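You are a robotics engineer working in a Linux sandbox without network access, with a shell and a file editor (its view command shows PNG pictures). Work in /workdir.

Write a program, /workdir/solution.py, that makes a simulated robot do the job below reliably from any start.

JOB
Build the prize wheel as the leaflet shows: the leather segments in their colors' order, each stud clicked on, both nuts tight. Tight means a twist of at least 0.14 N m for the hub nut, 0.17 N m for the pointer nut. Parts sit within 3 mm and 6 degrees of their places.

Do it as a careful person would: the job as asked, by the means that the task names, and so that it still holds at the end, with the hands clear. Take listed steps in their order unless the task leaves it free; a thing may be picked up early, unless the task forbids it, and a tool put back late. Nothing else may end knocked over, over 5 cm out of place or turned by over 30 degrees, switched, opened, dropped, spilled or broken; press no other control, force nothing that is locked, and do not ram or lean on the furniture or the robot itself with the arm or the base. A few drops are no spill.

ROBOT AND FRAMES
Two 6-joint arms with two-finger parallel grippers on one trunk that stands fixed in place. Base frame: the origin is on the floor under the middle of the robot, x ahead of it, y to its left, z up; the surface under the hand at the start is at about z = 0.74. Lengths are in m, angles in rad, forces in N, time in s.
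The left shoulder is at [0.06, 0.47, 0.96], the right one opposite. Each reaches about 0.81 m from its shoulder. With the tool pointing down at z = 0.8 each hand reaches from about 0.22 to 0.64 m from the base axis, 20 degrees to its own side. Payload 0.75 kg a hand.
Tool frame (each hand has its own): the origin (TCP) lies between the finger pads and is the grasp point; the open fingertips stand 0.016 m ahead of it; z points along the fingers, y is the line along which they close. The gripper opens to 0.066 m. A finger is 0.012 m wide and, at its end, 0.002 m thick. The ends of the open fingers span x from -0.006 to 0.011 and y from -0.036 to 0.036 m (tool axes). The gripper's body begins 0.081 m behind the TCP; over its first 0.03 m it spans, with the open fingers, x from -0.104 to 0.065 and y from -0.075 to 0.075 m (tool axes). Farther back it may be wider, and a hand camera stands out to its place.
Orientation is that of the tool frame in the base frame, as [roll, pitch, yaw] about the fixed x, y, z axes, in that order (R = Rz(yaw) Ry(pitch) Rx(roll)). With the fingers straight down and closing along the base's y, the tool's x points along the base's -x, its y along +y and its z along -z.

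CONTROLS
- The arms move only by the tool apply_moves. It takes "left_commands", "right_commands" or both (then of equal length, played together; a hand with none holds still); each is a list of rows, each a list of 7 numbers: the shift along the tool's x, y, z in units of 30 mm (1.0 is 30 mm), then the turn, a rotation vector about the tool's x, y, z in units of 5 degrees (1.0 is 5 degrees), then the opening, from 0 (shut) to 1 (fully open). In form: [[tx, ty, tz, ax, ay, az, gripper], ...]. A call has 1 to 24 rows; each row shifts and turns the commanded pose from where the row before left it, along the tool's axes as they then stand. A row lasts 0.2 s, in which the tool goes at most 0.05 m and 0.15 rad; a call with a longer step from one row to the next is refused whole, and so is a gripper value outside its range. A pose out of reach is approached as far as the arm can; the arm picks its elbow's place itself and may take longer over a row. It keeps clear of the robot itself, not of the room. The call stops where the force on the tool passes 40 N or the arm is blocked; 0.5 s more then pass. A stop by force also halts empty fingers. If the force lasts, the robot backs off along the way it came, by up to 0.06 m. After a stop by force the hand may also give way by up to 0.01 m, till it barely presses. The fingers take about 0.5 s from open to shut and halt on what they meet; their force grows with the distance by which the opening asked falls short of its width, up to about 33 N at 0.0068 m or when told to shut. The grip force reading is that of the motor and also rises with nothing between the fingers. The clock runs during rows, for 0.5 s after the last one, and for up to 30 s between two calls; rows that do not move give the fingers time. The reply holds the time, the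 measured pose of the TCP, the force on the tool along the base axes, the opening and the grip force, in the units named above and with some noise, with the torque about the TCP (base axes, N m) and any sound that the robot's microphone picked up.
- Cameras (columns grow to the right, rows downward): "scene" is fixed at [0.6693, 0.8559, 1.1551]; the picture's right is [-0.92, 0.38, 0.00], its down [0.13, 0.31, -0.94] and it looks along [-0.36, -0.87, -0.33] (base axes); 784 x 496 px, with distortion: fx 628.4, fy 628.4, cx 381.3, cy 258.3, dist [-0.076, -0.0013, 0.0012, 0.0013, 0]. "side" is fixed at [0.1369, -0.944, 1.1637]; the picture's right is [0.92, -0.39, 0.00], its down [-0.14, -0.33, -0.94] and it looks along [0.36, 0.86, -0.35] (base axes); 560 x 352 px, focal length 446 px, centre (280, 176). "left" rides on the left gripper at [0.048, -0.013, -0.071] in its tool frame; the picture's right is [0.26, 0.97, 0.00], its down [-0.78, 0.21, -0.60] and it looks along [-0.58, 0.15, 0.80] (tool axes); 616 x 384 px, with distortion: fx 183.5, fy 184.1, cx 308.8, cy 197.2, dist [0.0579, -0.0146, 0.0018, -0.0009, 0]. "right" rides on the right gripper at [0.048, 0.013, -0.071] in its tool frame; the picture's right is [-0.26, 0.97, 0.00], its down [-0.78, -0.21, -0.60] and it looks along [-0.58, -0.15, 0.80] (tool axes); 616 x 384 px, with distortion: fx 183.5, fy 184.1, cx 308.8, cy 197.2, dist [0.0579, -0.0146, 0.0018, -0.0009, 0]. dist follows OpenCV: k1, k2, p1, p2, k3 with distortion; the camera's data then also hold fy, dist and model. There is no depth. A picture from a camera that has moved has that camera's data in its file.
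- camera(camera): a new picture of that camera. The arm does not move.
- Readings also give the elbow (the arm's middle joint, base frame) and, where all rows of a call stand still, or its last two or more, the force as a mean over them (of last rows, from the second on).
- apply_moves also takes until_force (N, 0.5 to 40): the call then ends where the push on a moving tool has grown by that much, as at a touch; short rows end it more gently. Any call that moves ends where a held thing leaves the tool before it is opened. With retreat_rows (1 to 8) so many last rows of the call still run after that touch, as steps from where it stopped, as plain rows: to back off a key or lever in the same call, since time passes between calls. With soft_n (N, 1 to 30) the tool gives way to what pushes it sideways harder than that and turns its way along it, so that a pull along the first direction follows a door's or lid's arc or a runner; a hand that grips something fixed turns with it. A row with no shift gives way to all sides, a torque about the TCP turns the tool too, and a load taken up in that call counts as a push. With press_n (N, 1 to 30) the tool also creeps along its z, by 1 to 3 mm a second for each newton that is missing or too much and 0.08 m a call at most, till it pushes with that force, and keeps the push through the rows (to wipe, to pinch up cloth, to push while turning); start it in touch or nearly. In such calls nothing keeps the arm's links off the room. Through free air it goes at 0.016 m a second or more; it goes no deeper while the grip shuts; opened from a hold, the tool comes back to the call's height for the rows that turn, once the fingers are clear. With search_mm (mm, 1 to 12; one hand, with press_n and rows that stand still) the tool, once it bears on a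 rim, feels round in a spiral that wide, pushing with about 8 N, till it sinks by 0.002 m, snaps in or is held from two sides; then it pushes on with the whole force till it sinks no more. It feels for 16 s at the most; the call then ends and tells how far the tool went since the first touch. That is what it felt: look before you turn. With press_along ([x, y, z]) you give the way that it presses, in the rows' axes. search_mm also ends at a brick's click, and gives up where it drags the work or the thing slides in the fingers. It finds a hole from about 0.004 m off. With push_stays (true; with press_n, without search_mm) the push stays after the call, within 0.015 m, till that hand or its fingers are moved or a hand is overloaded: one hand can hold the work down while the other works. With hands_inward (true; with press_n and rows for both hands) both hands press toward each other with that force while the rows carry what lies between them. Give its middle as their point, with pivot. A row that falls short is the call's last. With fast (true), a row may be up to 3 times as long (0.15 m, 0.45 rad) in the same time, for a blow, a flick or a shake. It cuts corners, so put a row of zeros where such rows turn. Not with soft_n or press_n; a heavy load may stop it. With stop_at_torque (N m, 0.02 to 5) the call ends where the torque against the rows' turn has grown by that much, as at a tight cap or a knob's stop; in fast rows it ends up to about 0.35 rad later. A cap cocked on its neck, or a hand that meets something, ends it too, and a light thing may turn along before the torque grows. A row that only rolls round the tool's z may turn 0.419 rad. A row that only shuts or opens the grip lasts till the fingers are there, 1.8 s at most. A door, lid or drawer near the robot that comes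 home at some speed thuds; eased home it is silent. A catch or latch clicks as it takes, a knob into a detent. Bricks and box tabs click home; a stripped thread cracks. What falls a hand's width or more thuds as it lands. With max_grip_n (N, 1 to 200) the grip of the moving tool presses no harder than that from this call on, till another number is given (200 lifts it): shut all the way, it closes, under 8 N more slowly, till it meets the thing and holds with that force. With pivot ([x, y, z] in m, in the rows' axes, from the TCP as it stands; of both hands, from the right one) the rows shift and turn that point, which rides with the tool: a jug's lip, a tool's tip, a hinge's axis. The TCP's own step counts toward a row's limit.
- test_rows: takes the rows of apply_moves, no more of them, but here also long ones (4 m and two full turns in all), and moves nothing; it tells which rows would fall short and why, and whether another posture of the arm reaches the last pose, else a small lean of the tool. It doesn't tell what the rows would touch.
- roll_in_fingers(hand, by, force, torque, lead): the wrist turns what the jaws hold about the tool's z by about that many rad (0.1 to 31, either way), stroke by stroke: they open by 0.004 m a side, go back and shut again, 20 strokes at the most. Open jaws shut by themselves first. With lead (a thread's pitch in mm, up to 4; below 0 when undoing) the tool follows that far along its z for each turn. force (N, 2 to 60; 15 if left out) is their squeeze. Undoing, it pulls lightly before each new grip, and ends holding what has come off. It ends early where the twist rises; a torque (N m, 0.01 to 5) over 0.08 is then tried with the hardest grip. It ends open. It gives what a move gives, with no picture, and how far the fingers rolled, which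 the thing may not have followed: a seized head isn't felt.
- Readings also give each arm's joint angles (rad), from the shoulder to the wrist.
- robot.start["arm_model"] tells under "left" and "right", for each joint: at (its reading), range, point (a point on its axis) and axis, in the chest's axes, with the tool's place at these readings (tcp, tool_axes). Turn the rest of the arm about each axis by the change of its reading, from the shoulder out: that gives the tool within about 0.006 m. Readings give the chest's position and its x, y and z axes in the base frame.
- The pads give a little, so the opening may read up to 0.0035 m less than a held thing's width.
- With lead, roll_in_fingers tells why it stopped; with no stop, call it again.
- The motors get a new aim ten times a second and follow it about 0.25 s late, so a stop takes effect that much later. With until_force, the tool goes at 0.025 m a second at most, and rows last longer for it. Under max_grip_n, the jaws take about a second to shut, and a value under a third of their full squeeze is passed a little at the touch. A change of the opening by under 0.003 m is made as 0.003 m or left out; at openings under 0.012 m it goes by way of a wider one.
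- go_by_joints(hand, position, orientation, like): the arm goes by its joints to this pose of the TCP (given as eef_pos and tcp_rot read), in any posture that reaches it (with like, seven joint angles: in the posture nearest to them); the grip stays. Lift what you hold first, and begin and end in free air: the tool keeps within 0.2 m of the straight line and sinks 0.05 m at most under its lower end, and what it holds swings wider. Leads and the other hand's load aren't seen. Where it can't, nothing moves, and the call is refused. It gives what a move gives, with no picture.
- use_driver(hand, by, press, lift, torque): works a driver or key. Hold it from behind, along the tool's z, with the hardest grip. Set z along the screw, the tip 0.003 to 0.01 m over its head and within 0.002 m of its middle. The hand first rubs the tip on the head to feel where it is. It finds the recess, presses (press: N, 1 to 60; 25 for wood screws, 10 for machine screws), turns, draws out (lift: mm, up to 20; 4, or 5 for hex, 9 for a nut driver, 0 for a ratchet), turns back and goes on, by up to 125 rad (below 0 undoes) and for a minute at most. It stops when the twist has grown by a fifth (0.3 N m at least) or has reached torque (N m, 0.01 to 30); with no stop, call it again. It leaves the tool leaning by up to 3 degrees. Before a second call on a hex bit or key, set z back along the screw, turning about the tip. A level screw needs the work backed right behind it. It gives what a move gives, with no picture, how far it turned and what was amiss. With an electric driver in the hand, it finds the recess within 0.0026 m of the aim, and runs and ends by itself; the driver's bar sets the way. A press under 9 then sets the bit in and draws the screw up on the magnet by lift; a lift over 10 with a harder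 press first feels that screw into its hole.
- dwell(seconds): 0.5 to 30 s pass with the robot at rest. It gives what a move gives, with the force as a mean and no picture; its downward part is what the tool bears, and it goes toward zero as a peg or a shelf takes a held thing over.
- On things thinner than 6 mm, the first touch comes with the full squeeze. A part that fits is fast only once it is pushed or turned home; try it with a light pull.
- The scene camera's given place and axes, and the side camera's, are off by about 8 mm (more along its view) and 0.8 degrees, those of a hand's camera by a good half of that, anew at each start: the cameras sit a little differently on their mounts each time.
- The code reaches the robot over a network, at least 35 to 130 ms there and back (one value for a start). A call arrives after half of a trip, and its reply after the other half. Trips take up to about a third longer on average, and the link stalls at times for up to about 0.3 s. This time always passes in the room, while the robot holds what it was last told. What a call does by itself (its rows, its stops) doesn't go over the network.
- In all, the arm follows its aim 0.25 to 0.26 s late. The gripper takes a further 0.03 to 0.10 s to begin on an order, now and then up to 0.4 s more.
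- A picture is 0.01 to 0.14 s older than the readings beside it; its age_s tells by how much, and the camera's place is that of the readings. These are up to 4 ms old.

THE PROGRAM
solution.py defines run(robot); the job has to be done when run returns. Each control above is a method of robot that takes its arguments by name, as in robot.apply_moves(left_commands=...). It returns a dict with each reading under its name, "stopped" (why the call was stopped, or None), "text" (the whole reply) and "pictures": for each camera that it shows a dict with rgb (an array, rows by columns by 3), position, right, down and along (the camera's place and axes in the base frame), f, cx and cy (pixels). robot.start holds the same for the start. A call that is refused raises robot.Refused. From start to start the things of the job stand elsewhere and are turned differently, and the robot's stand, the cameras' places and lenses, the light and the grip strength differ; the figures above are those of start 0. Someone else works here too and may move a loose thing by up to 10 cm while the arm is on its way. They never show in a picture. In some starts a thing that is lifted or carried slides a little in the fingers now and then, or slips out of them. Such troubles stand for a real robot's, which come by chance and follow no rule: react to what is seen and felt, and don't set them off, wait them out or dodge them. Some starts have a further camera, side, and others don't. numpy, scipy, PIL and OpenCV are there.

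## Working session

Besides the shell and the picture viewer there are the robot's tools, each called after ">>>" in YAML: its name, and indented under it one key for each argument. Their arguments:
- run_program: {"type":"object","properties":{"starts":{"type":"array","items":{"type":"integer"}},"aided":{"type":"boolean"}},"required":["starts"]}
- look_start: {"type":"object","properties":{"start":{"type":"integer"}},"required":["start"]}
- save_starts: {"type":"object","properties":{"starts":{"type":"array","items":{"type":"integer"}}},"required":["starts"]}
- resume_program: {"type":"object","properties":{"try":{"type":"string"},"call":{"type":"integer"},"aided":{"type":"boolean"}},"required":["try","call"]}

Start 0 reads:
time: 0.0
left_eef_pos: [0.343, 0.0788, 0.9642]
left_tcp_rot: [3.122, -0.016, 3.138]
left_ft_force: [0.3, -0.8, -0.1]
left_wrist_torque: [-0.01, -0.03, -0.03]
left_grip_width: 0.066
left_grasp_force: 0.0
left_joint angles: [0.944, 0.475, 0.0, 1.216, 0.002, 1.477, 0.939]
left_elbow: [0.171, 0.316, 1.1999]
right_eef_pos: [0.2604, -0.1267, 1.0742]
right_tcp_rot: [-3.122, -0.01, -3.138]
right_ft_force: [0.5, -0.1, 0.1]
right_wrist_torque: [0.01, -0.01, 0.02]
right_grip_width: 0.066
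right_grasp_force: 0.1
right_joint angles: [1.042, 0.147, 0.0, 1.337, 0.002, 1.679, 1.037]
right_elbow: [0.1121, -0.3811, 1.2481]
chest position: [-0.0001, 0.0001, 0.96]
chest axes: [[1.0, 0.0, 0.0], [0.0, 1.0, 0.0], [0.0, 0.0, 1.0]]
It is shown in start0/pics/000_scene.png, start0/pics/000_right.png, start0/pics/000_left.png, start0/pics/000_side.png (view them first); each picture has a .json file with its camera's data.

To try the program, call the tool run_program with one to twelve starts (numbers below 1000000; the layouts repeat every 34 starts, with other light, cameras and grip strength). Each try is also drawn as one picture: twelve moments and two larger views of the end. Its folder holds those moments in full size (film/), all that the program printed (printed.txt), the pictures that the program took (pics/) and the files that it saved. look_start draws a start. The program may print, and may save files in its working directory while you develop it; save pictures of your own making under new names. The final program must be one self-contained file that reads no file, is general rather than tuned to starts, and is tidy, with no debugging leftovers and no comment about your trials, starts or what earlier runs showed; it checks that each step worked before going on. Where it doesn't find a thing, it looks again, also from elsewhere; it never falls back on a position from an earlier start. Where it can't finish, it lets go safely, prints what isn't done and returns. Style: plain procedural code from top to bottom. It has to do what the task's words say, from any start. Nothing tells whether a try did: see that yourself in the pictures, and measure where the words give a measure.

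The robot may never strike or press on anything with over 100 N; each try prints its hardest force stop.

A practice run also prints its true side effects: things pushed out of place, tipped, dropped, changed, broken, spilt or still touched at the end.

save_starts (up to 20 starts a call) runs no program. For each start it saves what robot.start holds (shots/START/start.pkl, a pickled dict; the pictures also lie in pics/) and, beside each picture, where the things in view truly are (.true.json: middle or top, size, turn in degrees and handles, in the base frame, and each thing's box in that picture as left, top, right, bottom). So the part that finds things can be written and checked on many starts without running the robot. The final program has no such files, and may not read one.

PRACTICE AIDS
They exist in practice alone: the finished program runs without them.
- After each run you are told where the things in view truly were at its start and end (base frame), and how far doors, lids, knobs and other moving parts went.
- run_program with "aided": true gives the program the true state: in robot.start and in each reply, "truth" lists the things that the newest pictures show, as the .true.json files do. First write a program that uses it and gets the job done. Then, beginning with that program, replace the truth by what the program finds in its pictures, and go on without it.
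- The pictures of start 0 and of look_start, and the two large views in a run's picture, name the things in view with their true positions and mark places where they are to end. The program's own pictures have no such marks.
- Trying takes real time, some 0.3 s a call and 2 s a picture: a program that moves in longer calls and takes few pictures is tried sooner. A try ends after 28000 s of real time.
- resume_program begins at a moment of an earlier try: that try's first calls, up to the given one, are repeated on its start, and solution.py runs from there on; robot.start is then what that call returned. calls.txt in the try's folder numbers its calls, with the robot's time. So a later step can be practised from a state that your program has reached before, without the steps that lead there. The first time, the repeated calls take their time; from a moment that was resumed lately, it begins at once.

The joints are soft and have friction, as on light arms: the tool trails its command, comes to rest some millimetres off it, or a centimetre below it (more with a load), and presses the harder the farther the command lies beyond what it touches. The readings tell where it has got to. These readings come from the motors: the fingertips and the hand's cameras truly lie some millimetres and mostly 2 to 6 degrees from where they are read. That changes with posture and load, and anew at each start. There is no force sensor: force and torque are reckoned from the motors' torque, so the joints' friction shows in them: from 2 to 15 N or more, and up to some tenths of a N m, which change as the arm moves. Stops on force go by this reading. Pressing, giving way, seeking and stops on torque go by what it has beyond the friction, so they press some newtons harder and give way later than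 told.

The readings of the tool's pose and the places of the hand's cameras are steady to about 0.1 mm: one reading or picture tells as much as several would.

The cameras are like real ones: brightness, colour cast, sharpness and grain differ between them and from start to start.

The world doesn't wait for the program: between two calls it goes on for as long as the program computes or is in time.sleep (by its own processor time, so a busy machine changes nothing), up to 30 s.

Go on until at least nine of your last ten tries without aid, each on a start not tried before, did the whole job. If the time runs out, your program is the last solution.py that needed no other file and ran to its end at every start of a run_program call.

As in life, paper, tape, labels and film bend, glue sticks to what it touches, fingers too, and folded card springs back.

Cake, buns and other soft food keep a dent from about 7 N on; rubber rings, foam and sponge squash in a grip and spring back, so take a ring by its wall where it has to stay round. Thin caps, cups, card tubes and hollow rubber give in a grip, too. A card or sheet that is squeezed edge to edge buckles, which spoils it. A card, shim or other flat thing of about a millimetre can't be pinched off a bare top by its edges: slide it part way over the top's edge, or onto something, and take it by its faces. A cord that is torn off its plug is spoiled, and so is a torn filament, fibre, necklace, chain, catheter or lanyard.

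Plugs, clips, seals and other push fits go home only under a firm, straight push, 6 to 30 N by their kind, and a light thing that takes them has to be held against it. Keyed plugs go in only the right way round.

```bash
cd /workdir; ls -laR . | head -60; nproc; free -g; python3 -V
```

```text
.:
total 16
drwxr-xr-x  4 agent agent 4096 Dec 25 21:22 .
drwxr-xr-x 22 root  root  4096 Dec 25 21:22 ..
drwxr-xr-x  2 agent agent 4096 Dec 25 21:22 pics
drwxr-xr-x  3 agent agent 4096 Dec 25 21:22 start0

./pics:
total 8
drwxr-xr-x 2 agent agent 4096 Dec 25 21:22 .
drwxr-xr-x 4 agent agent 4096 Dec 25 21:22 ..

./start0:
total 12
drwxr-xr-x 3 agent agent 4096 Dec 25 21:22 .
drwxr-xr-x 4 agent agent 4096 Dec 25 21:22 ..
drwxr-xr-x 2 agent agent 4096 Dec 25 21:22 pics

./start0/pics:
total 1636
drwxr-xr-x 2 agent agent   4096 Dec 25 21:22 .
drwxr-xr-x 3 agent agent   4096 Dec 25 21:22 ..
-rw-r--r-- 1 agent agent    275 Jan  1  1970 000_left.json
-rw-r--r-- 1 agent agent 363516 Jan  1  1970 000_left.png
-rw-r--r-- 1 agent agent    280 Jan  1  1970 000_right.json
-rw-r--r-- 1 agent agent 325559 Jan  1  1970 000_right.png
-rw-r--r-- 1 agent agent    276 Jan  1  1970 000_scene.json
-rw-r--r-- 1 agent agent 662757 Jan  1  1970 000_scene.png
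-rw-r--r-- 1 agent agent    198 Jan  1  1970 000_side.json
-rw-r--r-- 1 agent agent 294521 Jan  1  1970 000_side.png
2
               total        used        free      shared  buff/cache   available
Mem:               3           0           3           0           0           3
Swap:              0           0           0
Python 3.13.15
```

View /workdir/start0/pics/000_scene.png

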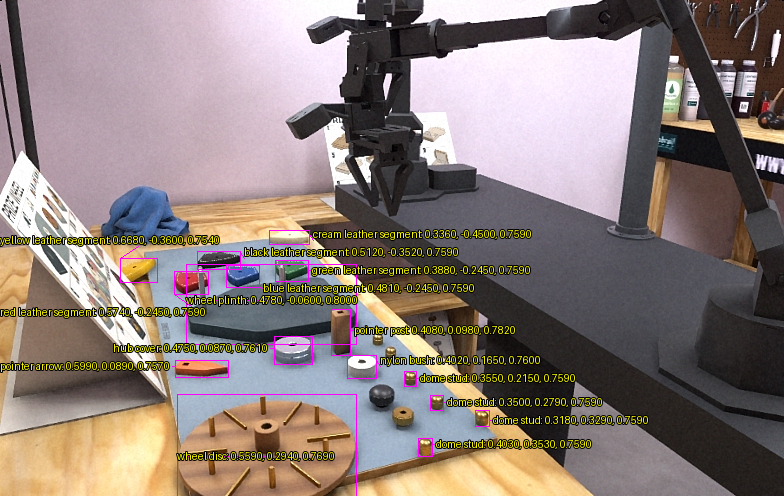

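View /workdir/start0/pics/000_right.png

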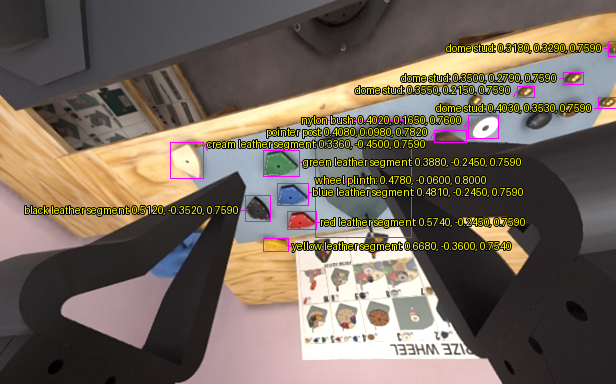

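View /workdir/start0/pics/000_left.png

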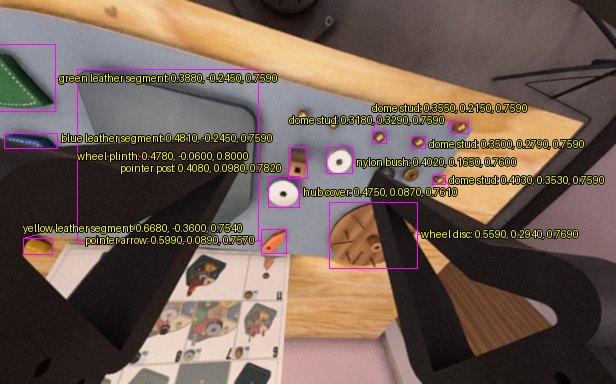

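View /workdir/start0/pics/000_side.png

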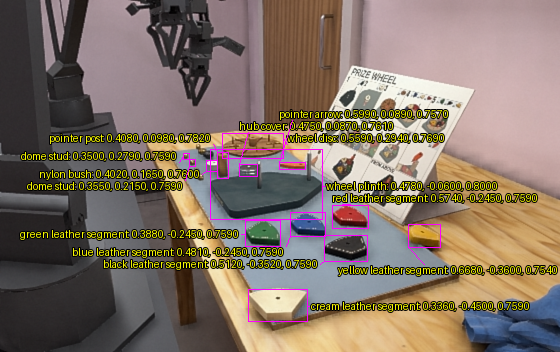

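>>> save_starts:
  starts: [0,1,2,3,4,5,6,7,8,9,10,11,12,13,14,15,16,17,18,19]

```text
shots/0: start.pkl, pics/000_scene.true.json, pics/000_right.true.json, pics/000_left.true.json, pics/000_side.true.json
shots/1: start.pkl, pics/000_scene.true.json, pics/000_right.true.json, pics/000_left.true.json, pics/000_side.true.json
shots/2: start.pkl, pics/000_scene.true.json, pics/000_right.true.json, pics/000_left.true.json, pics/000_side.true.json
shots/3: start.pkl, pics/000_scene.true.json, pics/000_right.true.json, pics/000_left.true.json, pics/000_side.true.json
shots/4: start.pkl, pics/000_scene.true.json, pics/000_right.true.json, pics/000_left.true.json, pics/000_side.true.json
shots/5: start.pkl, pics/000_scene.true.json, pics/000_right.true.json, pics/000_left.true.json, pics/000_side.true.json
shots/6: start.pkl, pics/000_scene.true.json, pics/000_right.true.json, pics/000_left.true.json, pics/000_side.true.json
shots/7: start.pkl, pics/000_scene.true.json, pics/000_right.true.json, pics/000_left.true.json, pics/000_side.true.json
shots/8: start.pkl, pics/000_scene.true.json, pics/000_right.true.json, pics/000_left.true.json, pics/000_side.true.json
shots/9: start.pkl, pics/000_scene.true.json, pics/000_right.true.json, pics/000_left.true.json, pics/000_side.true.json
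shots/10: start.pkl, pics/000_scene.true.json, pics/000_right.true.json, pics/000_left.true.json, pics/000_side.true.json
shots/11: start.pkl, pics/000_scene.true.json, pics/000_right.true.json, pics/000_left.true.json, pics/000_side.true.json
shots/12: start.pkl, pics/000_scene.true.json, pics/000_right.true.json, pics/000_left.true.json, pics/000_side.true.json
shots/13: start.pkl, pics/000_scene.true.json, pics/000_right.true.json, pics/000_left.true.json, pics/000_side.true.json
shots/14: start.pkl, pics/000_scene.true.json, pics/000_right.true.json, pics/000_left.true.json, pics/000_side.true.json
shots/15: start.pkl, pics/000_scene.true.json, pics/000_right.true.json, pics/000_left.true.json, pics/000_side.true.json
shots/16: start.pkl, pics/000_scene.true.json, pics/000_right.true.json, pics/000_left.true.json, pics/000_side.true.json
shots/17: start.pkl, pics/000_scene.true.json, pics/000_right.true.json, pics/000_left.true.json, pics/000_side.true.json
shots/18: start.pkl, pics/000_scene.true.json, pics/000_right.true.json, pics/000_left.true.json, pics/000_side.true.json
shots/19: start.pkl, pics/000_scene.true.json, pics/000_right.true.json, pics/000_left.true.json, pics/000_side.true.json
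```

```bash
cd /workdir; cat start0/pics/*.json; pip list 2>/dev/null
```

```text
{"position": [0.2962, 0.0646, 1.0351], "right": [-0.253, 0.9672, 0.023], "down": [0.7865, 0.1917, 0.5871], "along": [0.5635, 0.1667, -0.8092], "f": 183.5, "cx": 308.8, "cy": 197.2, "fy": 184.1, "dist": [0.0579, -0.0146, 0.0018, -0.0009, 0], "model": "radial", "age_s": 0.033}{"position": [0.2131, -0.1132, 1.1458], "right": [0.2518, 0.9676, -0.0204], "down": [0.7838, -0.1915, 0.5908], "along": [0.5677, -0.1648, -0.8066], "f": 183.5, "cx": 308.8, "cy": 197.2, "fy": 184.1, "dist": [0.0579, -0.0146, 0.0018, -0.0009, 0], "model": "radial", "age_s": 0.043}{"position": [0.6693, 0.8559, 1.1551], "right": [-0.9241, 0.3821, 0.0], "down": [0.1267, 0.3065, -0.9434], "along": [-0.3605, -0.8718, -0.3317], "f": 628.4, "cx": 381.3, "cy": 258.3, "fy": 628.4, "dist": [-0.076, -0.0013, 0.0012, 0.0013, 0], "model": "radial", "age_s": 0.048}{"position": [0.1369, -0.944, 1.1637], "right": [0.9224, -0.3863, 0.0], "down": [-0.1369, -0.3267, -0.9351], "along": [0.3613, 0.8625, -0.3543], "f": 445.8, "cx": 280.0, "cy": 176.0, "age_s": 0.052}
```

```bash
cd /workdir; ls -R shots/0; cat shots/0/pics/000_scene.true.json; echo; python3 -c "
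import pickle
d=pickle.load(open('shots/0/start.pkl','rb'))
for k,v in d.items():
    if k=='pictures':
        for c,p in v.items():
            print(c,{a:(b if a!='rgb' else b.shape) for a,b in p.items()})
    else: print(k,repr(v))
"; python3 -c "
import numpy,scipy,cv2,PIL;print(numpy.__version__,scipy.__version__,cv2.__version__,PIL.__version__)
import matplotlib"
```

```text
shots/0:
pics
start.pkl

shots/0/pics:
000_left.json
000_left.png
000_left.true.json
000_right.json
000_right.png
000_right.true.json
000_scene.json
000_scene.png
000_scene.true.json
000_side.json
000_side.png
000_side.true.json
{"time_s": 0.0, "things": [{"name": "wheel plinth", "centre": [0.478, -0.06, 0.8], "size": [0.19, 0.245, 0.096], "yaw": -90.0, "tilt": 0, "foot_top_z": [0.752, 0.848], "box": [186, 264, 356, 344]}, {"name": "nylon bush", "centre": [0.402, 0.165, 0.76], "size": [0.038, 0.038, 0.016], "yaw": -90.0, "tilt": 0, "foot_top_z": [0.752, 0.768], "box": [347, 355, 376, 378]}, {"name": "wheel disc", "centre": [0.559, 0.294, 0.769], "size": [0.186, 0.186, 0.034], "yaw": 171.0, "tilt": 0, "foot_top_z": [0.752, 0.786], "box": [177, 394, 356, 514]}, {"name": "red leather segment", "centre": [0.574, -0.245, 0.759], "size": [0.056, 0.086, 0.014], "yaw": 0.0, "tilt": 0, "foot_top_z": [0.752, 0.766], "box": [174, 271, 208, 294]}, {"name": "cream leather segment", "centre": [0.336, -0.45, 0.759], "size": [0.056, 0.086, 0.014], "yaw": 70.0, "tilt": 0, "foot_top_z": [0.752, 0.766], "box": [269, 230, 309, 244]}, {"name": "blue leather segment", "centre": [0.481, -0.245, 0.759], "size": [0.056, 0.086, 0.014], "yaw": 0.0, "tilt": 0, "foot_top_z": [0.752, 0.766], "box": [226, 265, 259, 287]}, {"name": "yellow leather segment", "centre": [0.668, -0.36, 0.754], "size": [0.056, 0.086, 0.014], "yaw":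 134.0, "tilt": 13, "foot_top_z": [0.736, 0.772], "box": [120, 258, 157, 282]}, {"name": "black leather segment", "centre": [0.512, -0.352, 0.759], "size": [0.056, 0.086, 0.014], "yaw": 98.0, "tilt": 0, "foot_top_z": [0.752, 0.766], "box": [197, 251, 240, 269]}, {"name": "green leather segment", "centre": [0.388, -0.245, 0.759], "size": [0.056, 0.086, 0.014], "yaw": 0.0, "tilt": 0, "foot_top_z": [0.752, 0.766], "box": [275, 260, 308, 281]}, {"name": "hub cover", "centre": [0.475, 0.087, 0.761], "size": [0.052, 0.052, 0.018], "yaw": -57.0, "tilt": 0, "foot_top_z": [0.752, 0.77], "box": [274, 336, 312, 364]}, {"name": "pointer post", "centre": [0.408, 0.098, 0.782], "size": [0.022, 0.022, 0.06], "yaw": -90.0, "tilt": 0, "foot_top_z": [0.752, 0.812], "box": [331, 309, 350, 355]}, {"name": "pointer arrow", "centre": [0.599, 0.089, 0.757], "size": [0.024, 0.07, 0.01], "yaw": -118.0, "tilt": 0, "foot_top_z": [0.752, 0.762], "box": [175, 360, 228, 377]}, {"name": "dome stud", "centre": [0.403, 0.353, 0.759], "size": [0.015, 0.015, 0.015], "yaw": -83.0, "tilt": 0, "foot_top_z": [0.752, 0.767], "box": [418, 438, 432, 456]}, {"name": "dome stud", "centre": [0.35, 0.279, 0.759], "size": [0.015, 0.015, 0.015], "yaw": -90.0, "tilt": 0, "foot_top_z": [0.752, 0.767], "box": [430, 395, 443, 410]}, {"name": "dome stud", "centre": [0.318, 0.329, 0.759], "size": [0.015, 0.015, 0.015], "yaw": 81.0, "tilt": 0, "foot_top_z": [0.752, 0.767], "box": [475, 410, 489, 426]}, {"name": "dome stud", "centre": [0.355, 0.215, 0.759], "size": [0.015, 0.015, 0.015], "yaw": 77.0, "tilt": 0, "foot_top_z": [0.752, 0.767], "box": [404, 371, 416, 386]}]}
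stopped None
text 'time: 0.0\nleft_eef_pos: [0.343, 0.0788, 0.9642]\nleft_tcp_rot: [3.122, -0.016, 3.138]\nleft_ft_force: [0.3, -0.8, -0.1]\nleft_wrist_torque: [-0.01, -0.03, -0.03]\nleft_grip_width: 0.066\nleft_grasp_force: 0.0\nleft_joint angles: [0.944, 0.475, 0.0, 1.216, 0.002, 1.477, 0.939]\nleft_elbow: [0.171, 0.316, 1.1999]\nright_eef_pos: [0.2604, -0.1267, 1.0742]\nright_tcp_rot: [-3.122, -0.01, -3.138]\nright_ft_force: [0.5, -0.1, 0.1]\nright_wrist_torque: [0.01, -0.01, 0.02]\nright_grip_width: 0.066\nright_grasp_force: 0.1\nright_joint angles: [1.042, 0.147, 0.0, 1.337, 0.002, 1.679, 1.037]\nright_elbow: [0.1121, -0.3811, 1.2481]\nchest position: [-0.0001, 0.0001, 0.96]\nchest axes: [[1.0, 0.0, 0.0], [0.0, 1.0, 0.0], [0.0, 0.0, 1.0]]'
time 0.0
left_eef_pos [0.343, 0.0788, 0.9642]
left_tcp_rot [3.122, -0.016, 3.138]
left_ft_force [0.3, -0.8, -0.1]
left_wrist_torque [-0.01, -0.03, -0.03]
left_grip_width 0.066
left_grasp_force 0.0
left_joint angles [0.944, 0.475, 0.0, 1.216, 0.002, 1.477, 0.939]
left_elbow [0.171, 0.316, 1.1999]
right_eef_pos [0.2604, -0.1267, 1.0742]
right_tcp_rot [-3.122, -0.01, -3.138]
right_ft_force [0.5, -0.1, 0.1]
right_wrist_torque [0.01, -0.01, 0.02]
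right_grip_width 0.066
right_grasp_force 0.1
right_joint angles [1.042, 0.147, 0.0, 1.337, 0.002, 1.679, 1.037]
right_elbow [0.1121, -0.3811, 1.2481]
chest position [-0.0001, 0.0001, 0.96]
chest axes [[1.0, 0.0, 0.0], [0.0, 1.0, 0.0], [0.0, 0.0, 1.0]]
scene {'position': array([0.6693, 0.8559, 1.1551]), 'right': array([-0.9241,  0.3821,  0.    ]), 'down': array([ 0.1267,  0.3065, -0.9434]), 'along': array([-0.3605, -0.8718, -0.3317]), 'f': 628.4, 'cx': 381.3, 'cy': 258.3, 'fy': 628.4, 'dist': array([-0.076 , -0.0013,  0.0012,  0.0013,  0.    ]), 'model': 'radial', 'age_s': 0.048, 'rgb': (496, 784, 3)}
right {'position': array([ 0.2131, -0.1132,  1.1458]), 'right': array([ 0.2518,  0.9676, -0.0204]), 'down': array([ 0.7838, -0.1915,  0.5908]), 'along': array([ 0.5677, -0.1648, -0.8066]), 'f': 183.5, 'cx': 308.8, 'cy': 197.2, 'fy': 184.1, 'dist': array([ 0.0579, -0.0146,  0.0018, -0.0009,  0.    ]), 'model': 'radial', 'age_s': 0.043, 'rgb': (384, 616, 3)}
left {'position': array([0.2962, 0.0646, 1.0351]), 'right': array([-0.253 ,  0.9672,  0.023 ]), 'down': array([0.7865, 0.1917, 0.5871]), 'along': array([ 0.5635,  0.1667, -0.8092]), 'f': 183.5, 'cx': 308.8, 'cy': 197.2, 'fy': 184.1, 'dist': array([ 0.0579, -0.0146,  0.0018, -0.0009,  0.    ]), 'model': 'radial', 'age_s': 0.033, 'rgb': (384, 616, 3)}
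side {'position': array([ 0.1369, -0.944 ,  1.1637]), 'right': array([ 0.9224, -0.3863,  0.    ]), 'down': array([-0.1369, -0.3267, -0.9351]), 'along': array([ 0.3613,  0.8625, -0.3543]), 'f': 445.8, 'cx': 280.0, 'cy': 176.0, 'age_s': 0.052, 'rgb': (352, 560, 3)}
arm_model {'left': {'at': [0.94352, 0.47403, 0.0, 1.21649, 0.00209, 1.47602, 0.93916], 'range': [[-3.05433, 3.05433], [-1.81514, 1.22173], [0.0, 0.0], [0.03491, 3.10669], [-3.05433, 3.05433], [-1.8326, 2.19911], [-3.05433, 3.05433]], 'point': [[0.06, 0.47, -0.048], [0.06, 0.47, 0.0], [0.06, 0.47, 0.0], [0.1715, 0.3162, 0.2397], [0.288, 0.1555, 0.2158], [0.3463, 0.0751, 0.2039], [0.3446, 0.0771, 0.0992]], 'axis': [[0.0, 0.0, -1.0], [0.8096, 0.587, 0.0], [0.0, 0.0, 0.0], [0.8096, 0.587, 0.0], [-0.5828, 0.8038, 0.1195], [0.8094, 0.5872, -0.0021], [0.0165, -0.0191, 0.9997]], 'slides': [False, False, False, False, False, False, False], 'tcp': [0.3431, 0.0789, 0.0042], 'tool_axes': [[-0.9999, 0.0032, 0.0157], [0.0035, 0.9998, 0.019], [-0.0157, 0.0191, -0.9997]]}, 'right': {'at': [1.04196, 0.14713, 0.0, 1.33727, 0.00087, 1.67901, 1.03742], 'range': [[-3.05433, 3.05433], [-1.81514, 1.22173], [0.0, 0.0], [0.03491, 3.10669], [-3.05433, 3.05433], [-1.8326, 2.19911], [-3.05433, 3.05433]], 'point': [[0.06, -0.47, -0.0481], [0.06, -0.47, 0.0], [0.06, -0.47, 0.0], [0.1119, -0.3812, 0.288], [0.2124, -0.2091, 0.3053], [0.2627, -0.1231, 0.3139], [0.2614, -0.125, 0.2092]], 'axis': [[0.0, 0.0, 1.0], [-0.8634, 0.5045, 0.0], [0.0, 0.0, 0.0], [-0.8634, 0.5045, 0.0], [0.5026, 0.8602, 0.0862], [-0.8635, 0.5044, 0.0009], [-0.0118, -0.0185, -0.9998]], 'slides': [False, False, False, False, False, False, False], 'tcp': [0.2604, -0.1268, 0.1142], 'tool_axes': [[-0.9999, -0.0037, 0.0111], [-0.004, 0.9998, -0.0184], [-0.011, -0.0185, -0.9998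]]}}
2.3.5 1.16.1 4.12.0 12.3.0Traceback (most recent call last):
  File "<string>", line 3, in <module>
    import matplotlib
ModuleNotFoundError: No module named 'matplotlib'
```

>>> save_starts:
  starts: [20,21,22,23,24,25,26,27,28,29,30,31,32,33]

```text
shots/20: start.pkl, pics/000_scene.true.json, pics/000_right.true.json, pics/000_left.true.json, pics/000_side.true.json
shots/21: start.pkl, pics/000_scene.true.json, pics/000_right.true.json, pics/000_left.true.json, pics/000_side.true.json
shots/22: start.pkl, pics/000_scene.true.json, pics/000_right.true.json, pics/000_left.true.json, pics/000_side.true.json
shots/23: start.pkl, pics/000_scene.true.json, pics/000_right.true.json, pics/000_left.true.json, pics/000_side.true.json
shots/24: start.pkl, pics/000_scene.true.json, pics/000_right.true.json, pics/000_left.true.json, pics/000_side.true.json
shots/25: start.pkl, pics/000_scene.true.json, pics/000_right.true.json, pics/000_left.true.json, pics/000_side.true.json
shots/26: start.pkl, pics/000_scene.true.json, pics/000_right.true.json, pics/000_left.true.json, pics/000_side.true.json
shots/27: start.pkl, pics/000_scene.true.json, pics/000_right.true.json, pics/000_left.true.json, pics/000_side.true.json
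shots/28: start.pkl, pics/000_scene.true.json, pics/000_right.true.json, pics/000_left.true.json, pics/000_side.true.json
shots/29: start.pkl, pics/000_scene.true.json, pics/000_right.true.json, pics/000_left.true.json, pics/000_side.true.json
shots/30: start.pkl, pics/000_scene.true.json, pics/000_right.true.json, pics/000_left.true.json, pics/000_side.true.json
shots/31: start.pkl, pics/000_scene.true.json, pics/000_right.true.json, pics/000_left.true.json, pics/000_side.true.json
shots/32: start.pkl, pics/000_scene.true.json, pics/000_right.true.json, pics/000_left.true.json, pics/000_side.true.json
shots/33: start.pkl, pics/000_scene.true.json, pics/000_right.true.json, pics/000_left.true.json, pics/000_side.true.json
```

```bash
cd /workdir; cat > showtruth.py <<'E'
import json,glob,sys
def things(s):
    out={}
    for f in sorted(glob.glob(f'shots/{s}/pics/*.true.json')):
        for t in json.load(open(f))['things']:
            out[(t['name'],tuple(t['centre']))]=t
    return sorted(out.values(),key=lambda t:t['name'])
if __name__=='__main__':
  for s in sys.argv[1:]:
    print('== ',s)
    for t in things(s): print('  ',t['name'],t['centre'],t['size'],t['yaw'],t['tilt'],t['foot_top_z'],{k:v for k,v in t.items() if k not in('name','centre','size','yaw','tilt','foot_top_z','box')} or '')
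E
python3 showtruth.py 0 1 2 3 4; mkdir -p v; python3 -c "
import cv2,numpy as np
for name,ss in (('a',range(0,6)),('b',range(6,12))):
    ims=[cv2.resize(cv2.imread(f'shots/{s}/pics/000_scene.png'),(784,496)) for s in ss]
    cv2.imwrite(f'v/scene_{name}.png',np.vstack([np.hstack(ims[i:i+2]) for i in (0,2,4)]))
"
```

```text
==  0
   black leather segment [0.512, -0.352, 0.759] [0.056, 0.086, 0.014] 98.0 0 [0.752, 0.766] 
   blue leather segment [0.481, -0.245, 0.759] [0.056, 0.086, 0.014] 0.0 0 [0.752, 0.766] 
   cream leather segment [0.336, -0.45, 0.759] [0.056, 0.086, 0.014] 70.0 0 [0.752, 0.766] 
   dome stud [0.403, 0.353, 0.759] [0.015, 0.015, 0.015] -83.0 0 [0.752, 0.767] 
   dome stud [0.35, 0.279, 0.759] [0.015, 0.015, 0.015] -90.0 0 [0.752, 0.767] 
   dome stud [0.318, 0.329, 0.759] [0.015, 0.015, 0.015] 81.0 0 [0.752, 0.767] 
   dome stud [0.355, 0.215, 0.759] [0.015, 0.015, 0.015] 77.0 0 [0.752, 0.767] 
   green leather segment [0.388, -0.245, 0.759] [0.056, 0.086, 0.014] 0.0 0 [0.752, 0.766] 
   hub cover [0.475, 0.087, 0.761] [0.052, 0.052, 0.018] -57.0 0 [0.752, 0.77] 
   nylon bush [0.402, 0.165, 0.76] [0.038, 0.038, 0.016] -90.0 0 [0.752, 0.768] 
   pointer arrow [0.599, 0.089, 0.757] [0.024, 0.07, 0.01] -118.0 0 [0.752, 0.762] 
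   pointer post [0.408, 0.098, 0.782] [0.022, 0.022, 0.06] -90.0 0 [0.752, 0.812] 
   red leather segment [0.574, -0.245, 0.759] [0.056, 0.086, 0.014] 0.0 0 [0.752, 0.766] 
   wheel disc [0.559, 0.294, 0.769] [0.186, 0.186, 0.034] 171.0 0 [0.752, 0.786] 
   wheel plinth [0.478, -0.06, 0.8] [0.19, 0.245, 0.096] -90.0 0 [0.752, 0.848] 
   yellow leather segment [0.668, -0.36, 0.754] [0.056, 0.086, 0.014] 134.0 13 [0.736, 0.772] 
==  1
   black leather segment [0.568, -0.338, 0.759] [0.056, 0.086, 0.014] 97.0 0 [0.752, 0.766] 
   blue leather segment [0.407, -0.217, 0.759] [0.056, 0.086, 0.014] 0.0 0 [0.752, 0.766] 
   cream leather segment [0.328, -0.46, 0.759] [0.056, 0.086, 0.014] 176.0 0 [0.752, 0.766] 
   dome stud [0.271, 0.333, 0.759] [0.015, 0.015, 0.015] 24.0 0 [0.752, 0.767] 
   dome stud [0.25, 0.273, 0.747] [0.015, 0.015, 0.015] 90.0 90 [0.739, 0.756] 
   dome stud [0.335, 0.368, 0.747] [0.015, 0.015, 0.015] 66.0 0 [0.74, 0.755] 
   dome stud [0.283, -0.078, 0.759] [0.015, 0.015, 0.015] -102.0 0 [0.752, 0.767] 
   green leather segment [0.294, -0.219, 0.759] [0.056, 0.086, 0.014] 143.0 0 [0.752, 0.766] 
   hub cover [0.43, 0.098, 0.761] [0.052, 0.052, 0.018] -90.0 0 [0.752, 0.77] 
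   nylon bush [0.352, 0.165, 0.76] [0.038, 0.038, 0.016] -90.0 0 [0.752, 0.768] 
   pointer arrow [0.497, 0.102, 0.757] [0.024, 0.07, 0.01] -147.0 0 [0.752, 0.762] 
   pointer post [0.358, 0.098, 0.782] [0.022, 0.022, 0.06] -90.0 0 [0.752, 0.812] 
   red leather segment [0.524, -0.245, 0.759] [0.056, 0.086, 0.014] 0.0 0 [0.752, 0.766] 
   wheel disc [0.531, 0.304, 0.769] [0.186, 0.186, 0.034] 167.0 0 [0.752, 0.786] 
   wheel plinth [0.428, -0.06, 0.8] [0.19, 0.245, 0.096] -90.0 0 [0.752, 0.848] 
   yellow leather segment [0.567, -0.46, 0.759] [0.056, 0.086, 0.014] 30.0 0 [0.752, 0.766] 
==  2
   black leather segment [0.448, -0.301, 0.759] [0.056, 0.086, 0.014] 36.0 0 [0.752, 0.766] 
   blue leather segment [0.481, -0.145, 0.759] [0.056, 0.086, 0.014] 0.0 0 [0.752, 0.766] 
   cream leather segment [0.338, -0.265, 0.759] [0.056, 0.086, 0.014] -75.0 0 [0.752, 0.766] 
   dome stud [0.317, 0.123, 0.759] [0.015, 0.015, 0.015] 46.0 0 [0.752, 0.767] 
   dome stud [0.331, 0.299, 0.759] [0.015, 0.015, 0.015] 24.0 0 [0.752, 0.767] 
   dome stud [0.316, 0.023, 0.759] [0.015, 0.015, 0.015] -121.0 0 [0.752, 0.767] 
   dome stud [0.326, 0.341, 0.759] [0.015, 0.015, 0.015] -66.0 0 [0.752, 0.767] 
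   green leather segment [0.349, -0.1, 0.759] [0.056, 0.086, 0.014] 90.0 0 [0.752, 0.766] 
   hub cover [0.48, 0.186, 0.761] [0.052, 0.052, 0.018] -33.0 0 [0.752, 0.77] 
   nylon bush [0.402, 0.265, 0.76] [0.038, 0.038, 0.016] -90.0 0 [0.752, 0.768] 
   pointer arrow [0.577, 0.198, 0.757] [0.024, 0.07, 0.01] -90.0 0 [0.752, 0.762] 
   pointer post [0.389, 0.206, 0.782] [0.022, 0.022, 0.06] 66.0 0 [0.752, 0.812] 
   red leather segment [0.587, -0.159, 0.759] [0.056, 0.086, 0.014] 3.0 0 [0.752, 0.766] 
   wheel disc [0.54, 0.35, 0.769] [0.186, 0.186, 0.034] -90.0 0 [0.752, 0.786] 
   wheel plinth [0.477, 0.04, 0.8] [0.19, 0.245, 0.096] -90.0 0 [0.752, 0.848] 
   yellow leather segment [0.685, -0.242, 0.747] [0.056, 0.086, 0.014] -74.0 0 [0.74, 0.754] 
==  3
   black leather segment [0.543, -0.336, 0.759] [0.056, 0.086, 0.014] 48.0 0 [0.752, 0.766] 
   blue leather segment [0.481, -0.145, 0.759] [0.056, 0.086, 0.014] 0.0 0 [0.752, 0.766] 
   cream leather segment [0.38, -0.348, 0.759] [0.056, 0.086, 0.014] 74.0 0 [0.752, 0.766] 
   dome stud [0.321, 0.348, 0.759] [0.015, 0.015, 0.015] 170.0 0 [0.752, 0.767] 
   dome stud [0.276, 0.229, 0.747] [0.015, 0.015, 0.015] 95.0 89 [0.738, 0.757] 
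   dome stud [0.383, 0.468, 0.747] [0.015, 0.015, 0.015] 49.0 0 [0.74, 0.755] 
   dome stud [0.348, 0.426, 0.759] [0.015, 0.015, 0.015] 165.0 0 [0.752, 0.767] 
   green leather segment [0.393, -0.109, 0.759] [0.056, 0.086, 0.014] 90.0 0 [0.752, 0.766] 
   hub cover [0.473, 0.178, 0.761] [0.052, 0.052, 0.018] 0.0 0 [0.752, 0.77] 
   nylon bush [0.402, 0.265, 0.76] [0.038, 0.038, 0.016] -90.0 0 [0.752, 0.768] 
   pointer arrow [0.575, 0.169, 0.757] [0.024, 0.07, 0.01] 82.0 0 [0.752, 0.762] 
   pointer post [0.384, 0.208, 0.782] [0.022, 0.022, 0.06] -16.0 0 [0.752, 0.812] 
   red leather segment [0.574, -0.145, 0.759] [0.056, 0.086, 0.014] 0.0 0 [0.752, 0.766] 
   wheel disc [0.608, 0.423, 0.769] [0.186, 0.186, 0.034] 34.0 0 [0.752, 0.786] 
   wheel plinth [0.478, 0.04, 0.8] [0.19, 0.245, 0.096] -90.0 0 [0.752, 0.848] 
   yellow leather segment [0.663, -0.306, 0.754] [0.056, 0.086, 0.014] -173.0 15 [0.739, 0.77] 
==  4
   black leather segment [0.454, -0.416, 0.759] [0.056, 0.086, 0.014] 3.0 0 [0.752, 0.766] 
   blue leather segment [0.481, -0.245, 0.759] [0.056, 0.086, 0.014] 0.0 0 [0.752, 0.766] 
   cream leather segment [0.326, -0.357, 0.759] [0.056, 0.086, 0.014] 179.0 0 [0.752, 0.766] 
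   dome stud [0.342, 0.353, 0.759] [0.015, 0.015, 0.015] 17.0 0 [0.752, 0.767] 
   dome stud [0.316, 0.04, 0.759] [0.015, 0.015, 0.015] 114.0 0 [0.752, 0.767] 
   dome stud [0.345, 0.206, 0.759] [0.015, 0.015, 0.015] -70.0 0 [0.752, 0.767] 
   dome stud [0.275, 0.108, 0.747] [0.015, 0.015, 0.015] -84.0 90 [0.739, 0.756] 
   green leather segment [0.388, -0.245, 0.759] [0.056, 0.086, 0.014] 0.0 0 [0.752, 0.766] 
   hub cover [0.45, 0.088, 0.761] [0.052, 0.052, 0.018] 1.0 0 [0.752, 0.77] 
   nylon bush [0.402, 0.165, 0.76] [0.038, 0.038, 0.016] -90.0 0 [0.752, 0.768] 
   pointer arrow [0.532, 0.11, 0.757] [0.024, 0.07, 0.01] -150.0 0 [0.752, 0.762] 
   pointer post [0.396, 0.102, 0.782] [0.022, 0.022, 0.06] 114.0 0 [0.752, 0.812] 
   red leather segment [0.598, -0.261, 0.759] [0.056, 0.086, 0.014] 11.0 0 [0.752, 0.766] 
   wheel disc [0.558, 0.328, 0.769] [0.186, 0.186, 0.034] 13.0 0 [0.752, 0.786] 
   wheel plinth [0.478, -0.06, 0.8] [0.19, 0.245, 0.096] -90.0 0 [0.752, 0.848] 
   yellow leather segment [0.592, -0.442, 0.759] [0.056, 0.086, 0.014] -30.0 0 [0.752, 0.766] 
```

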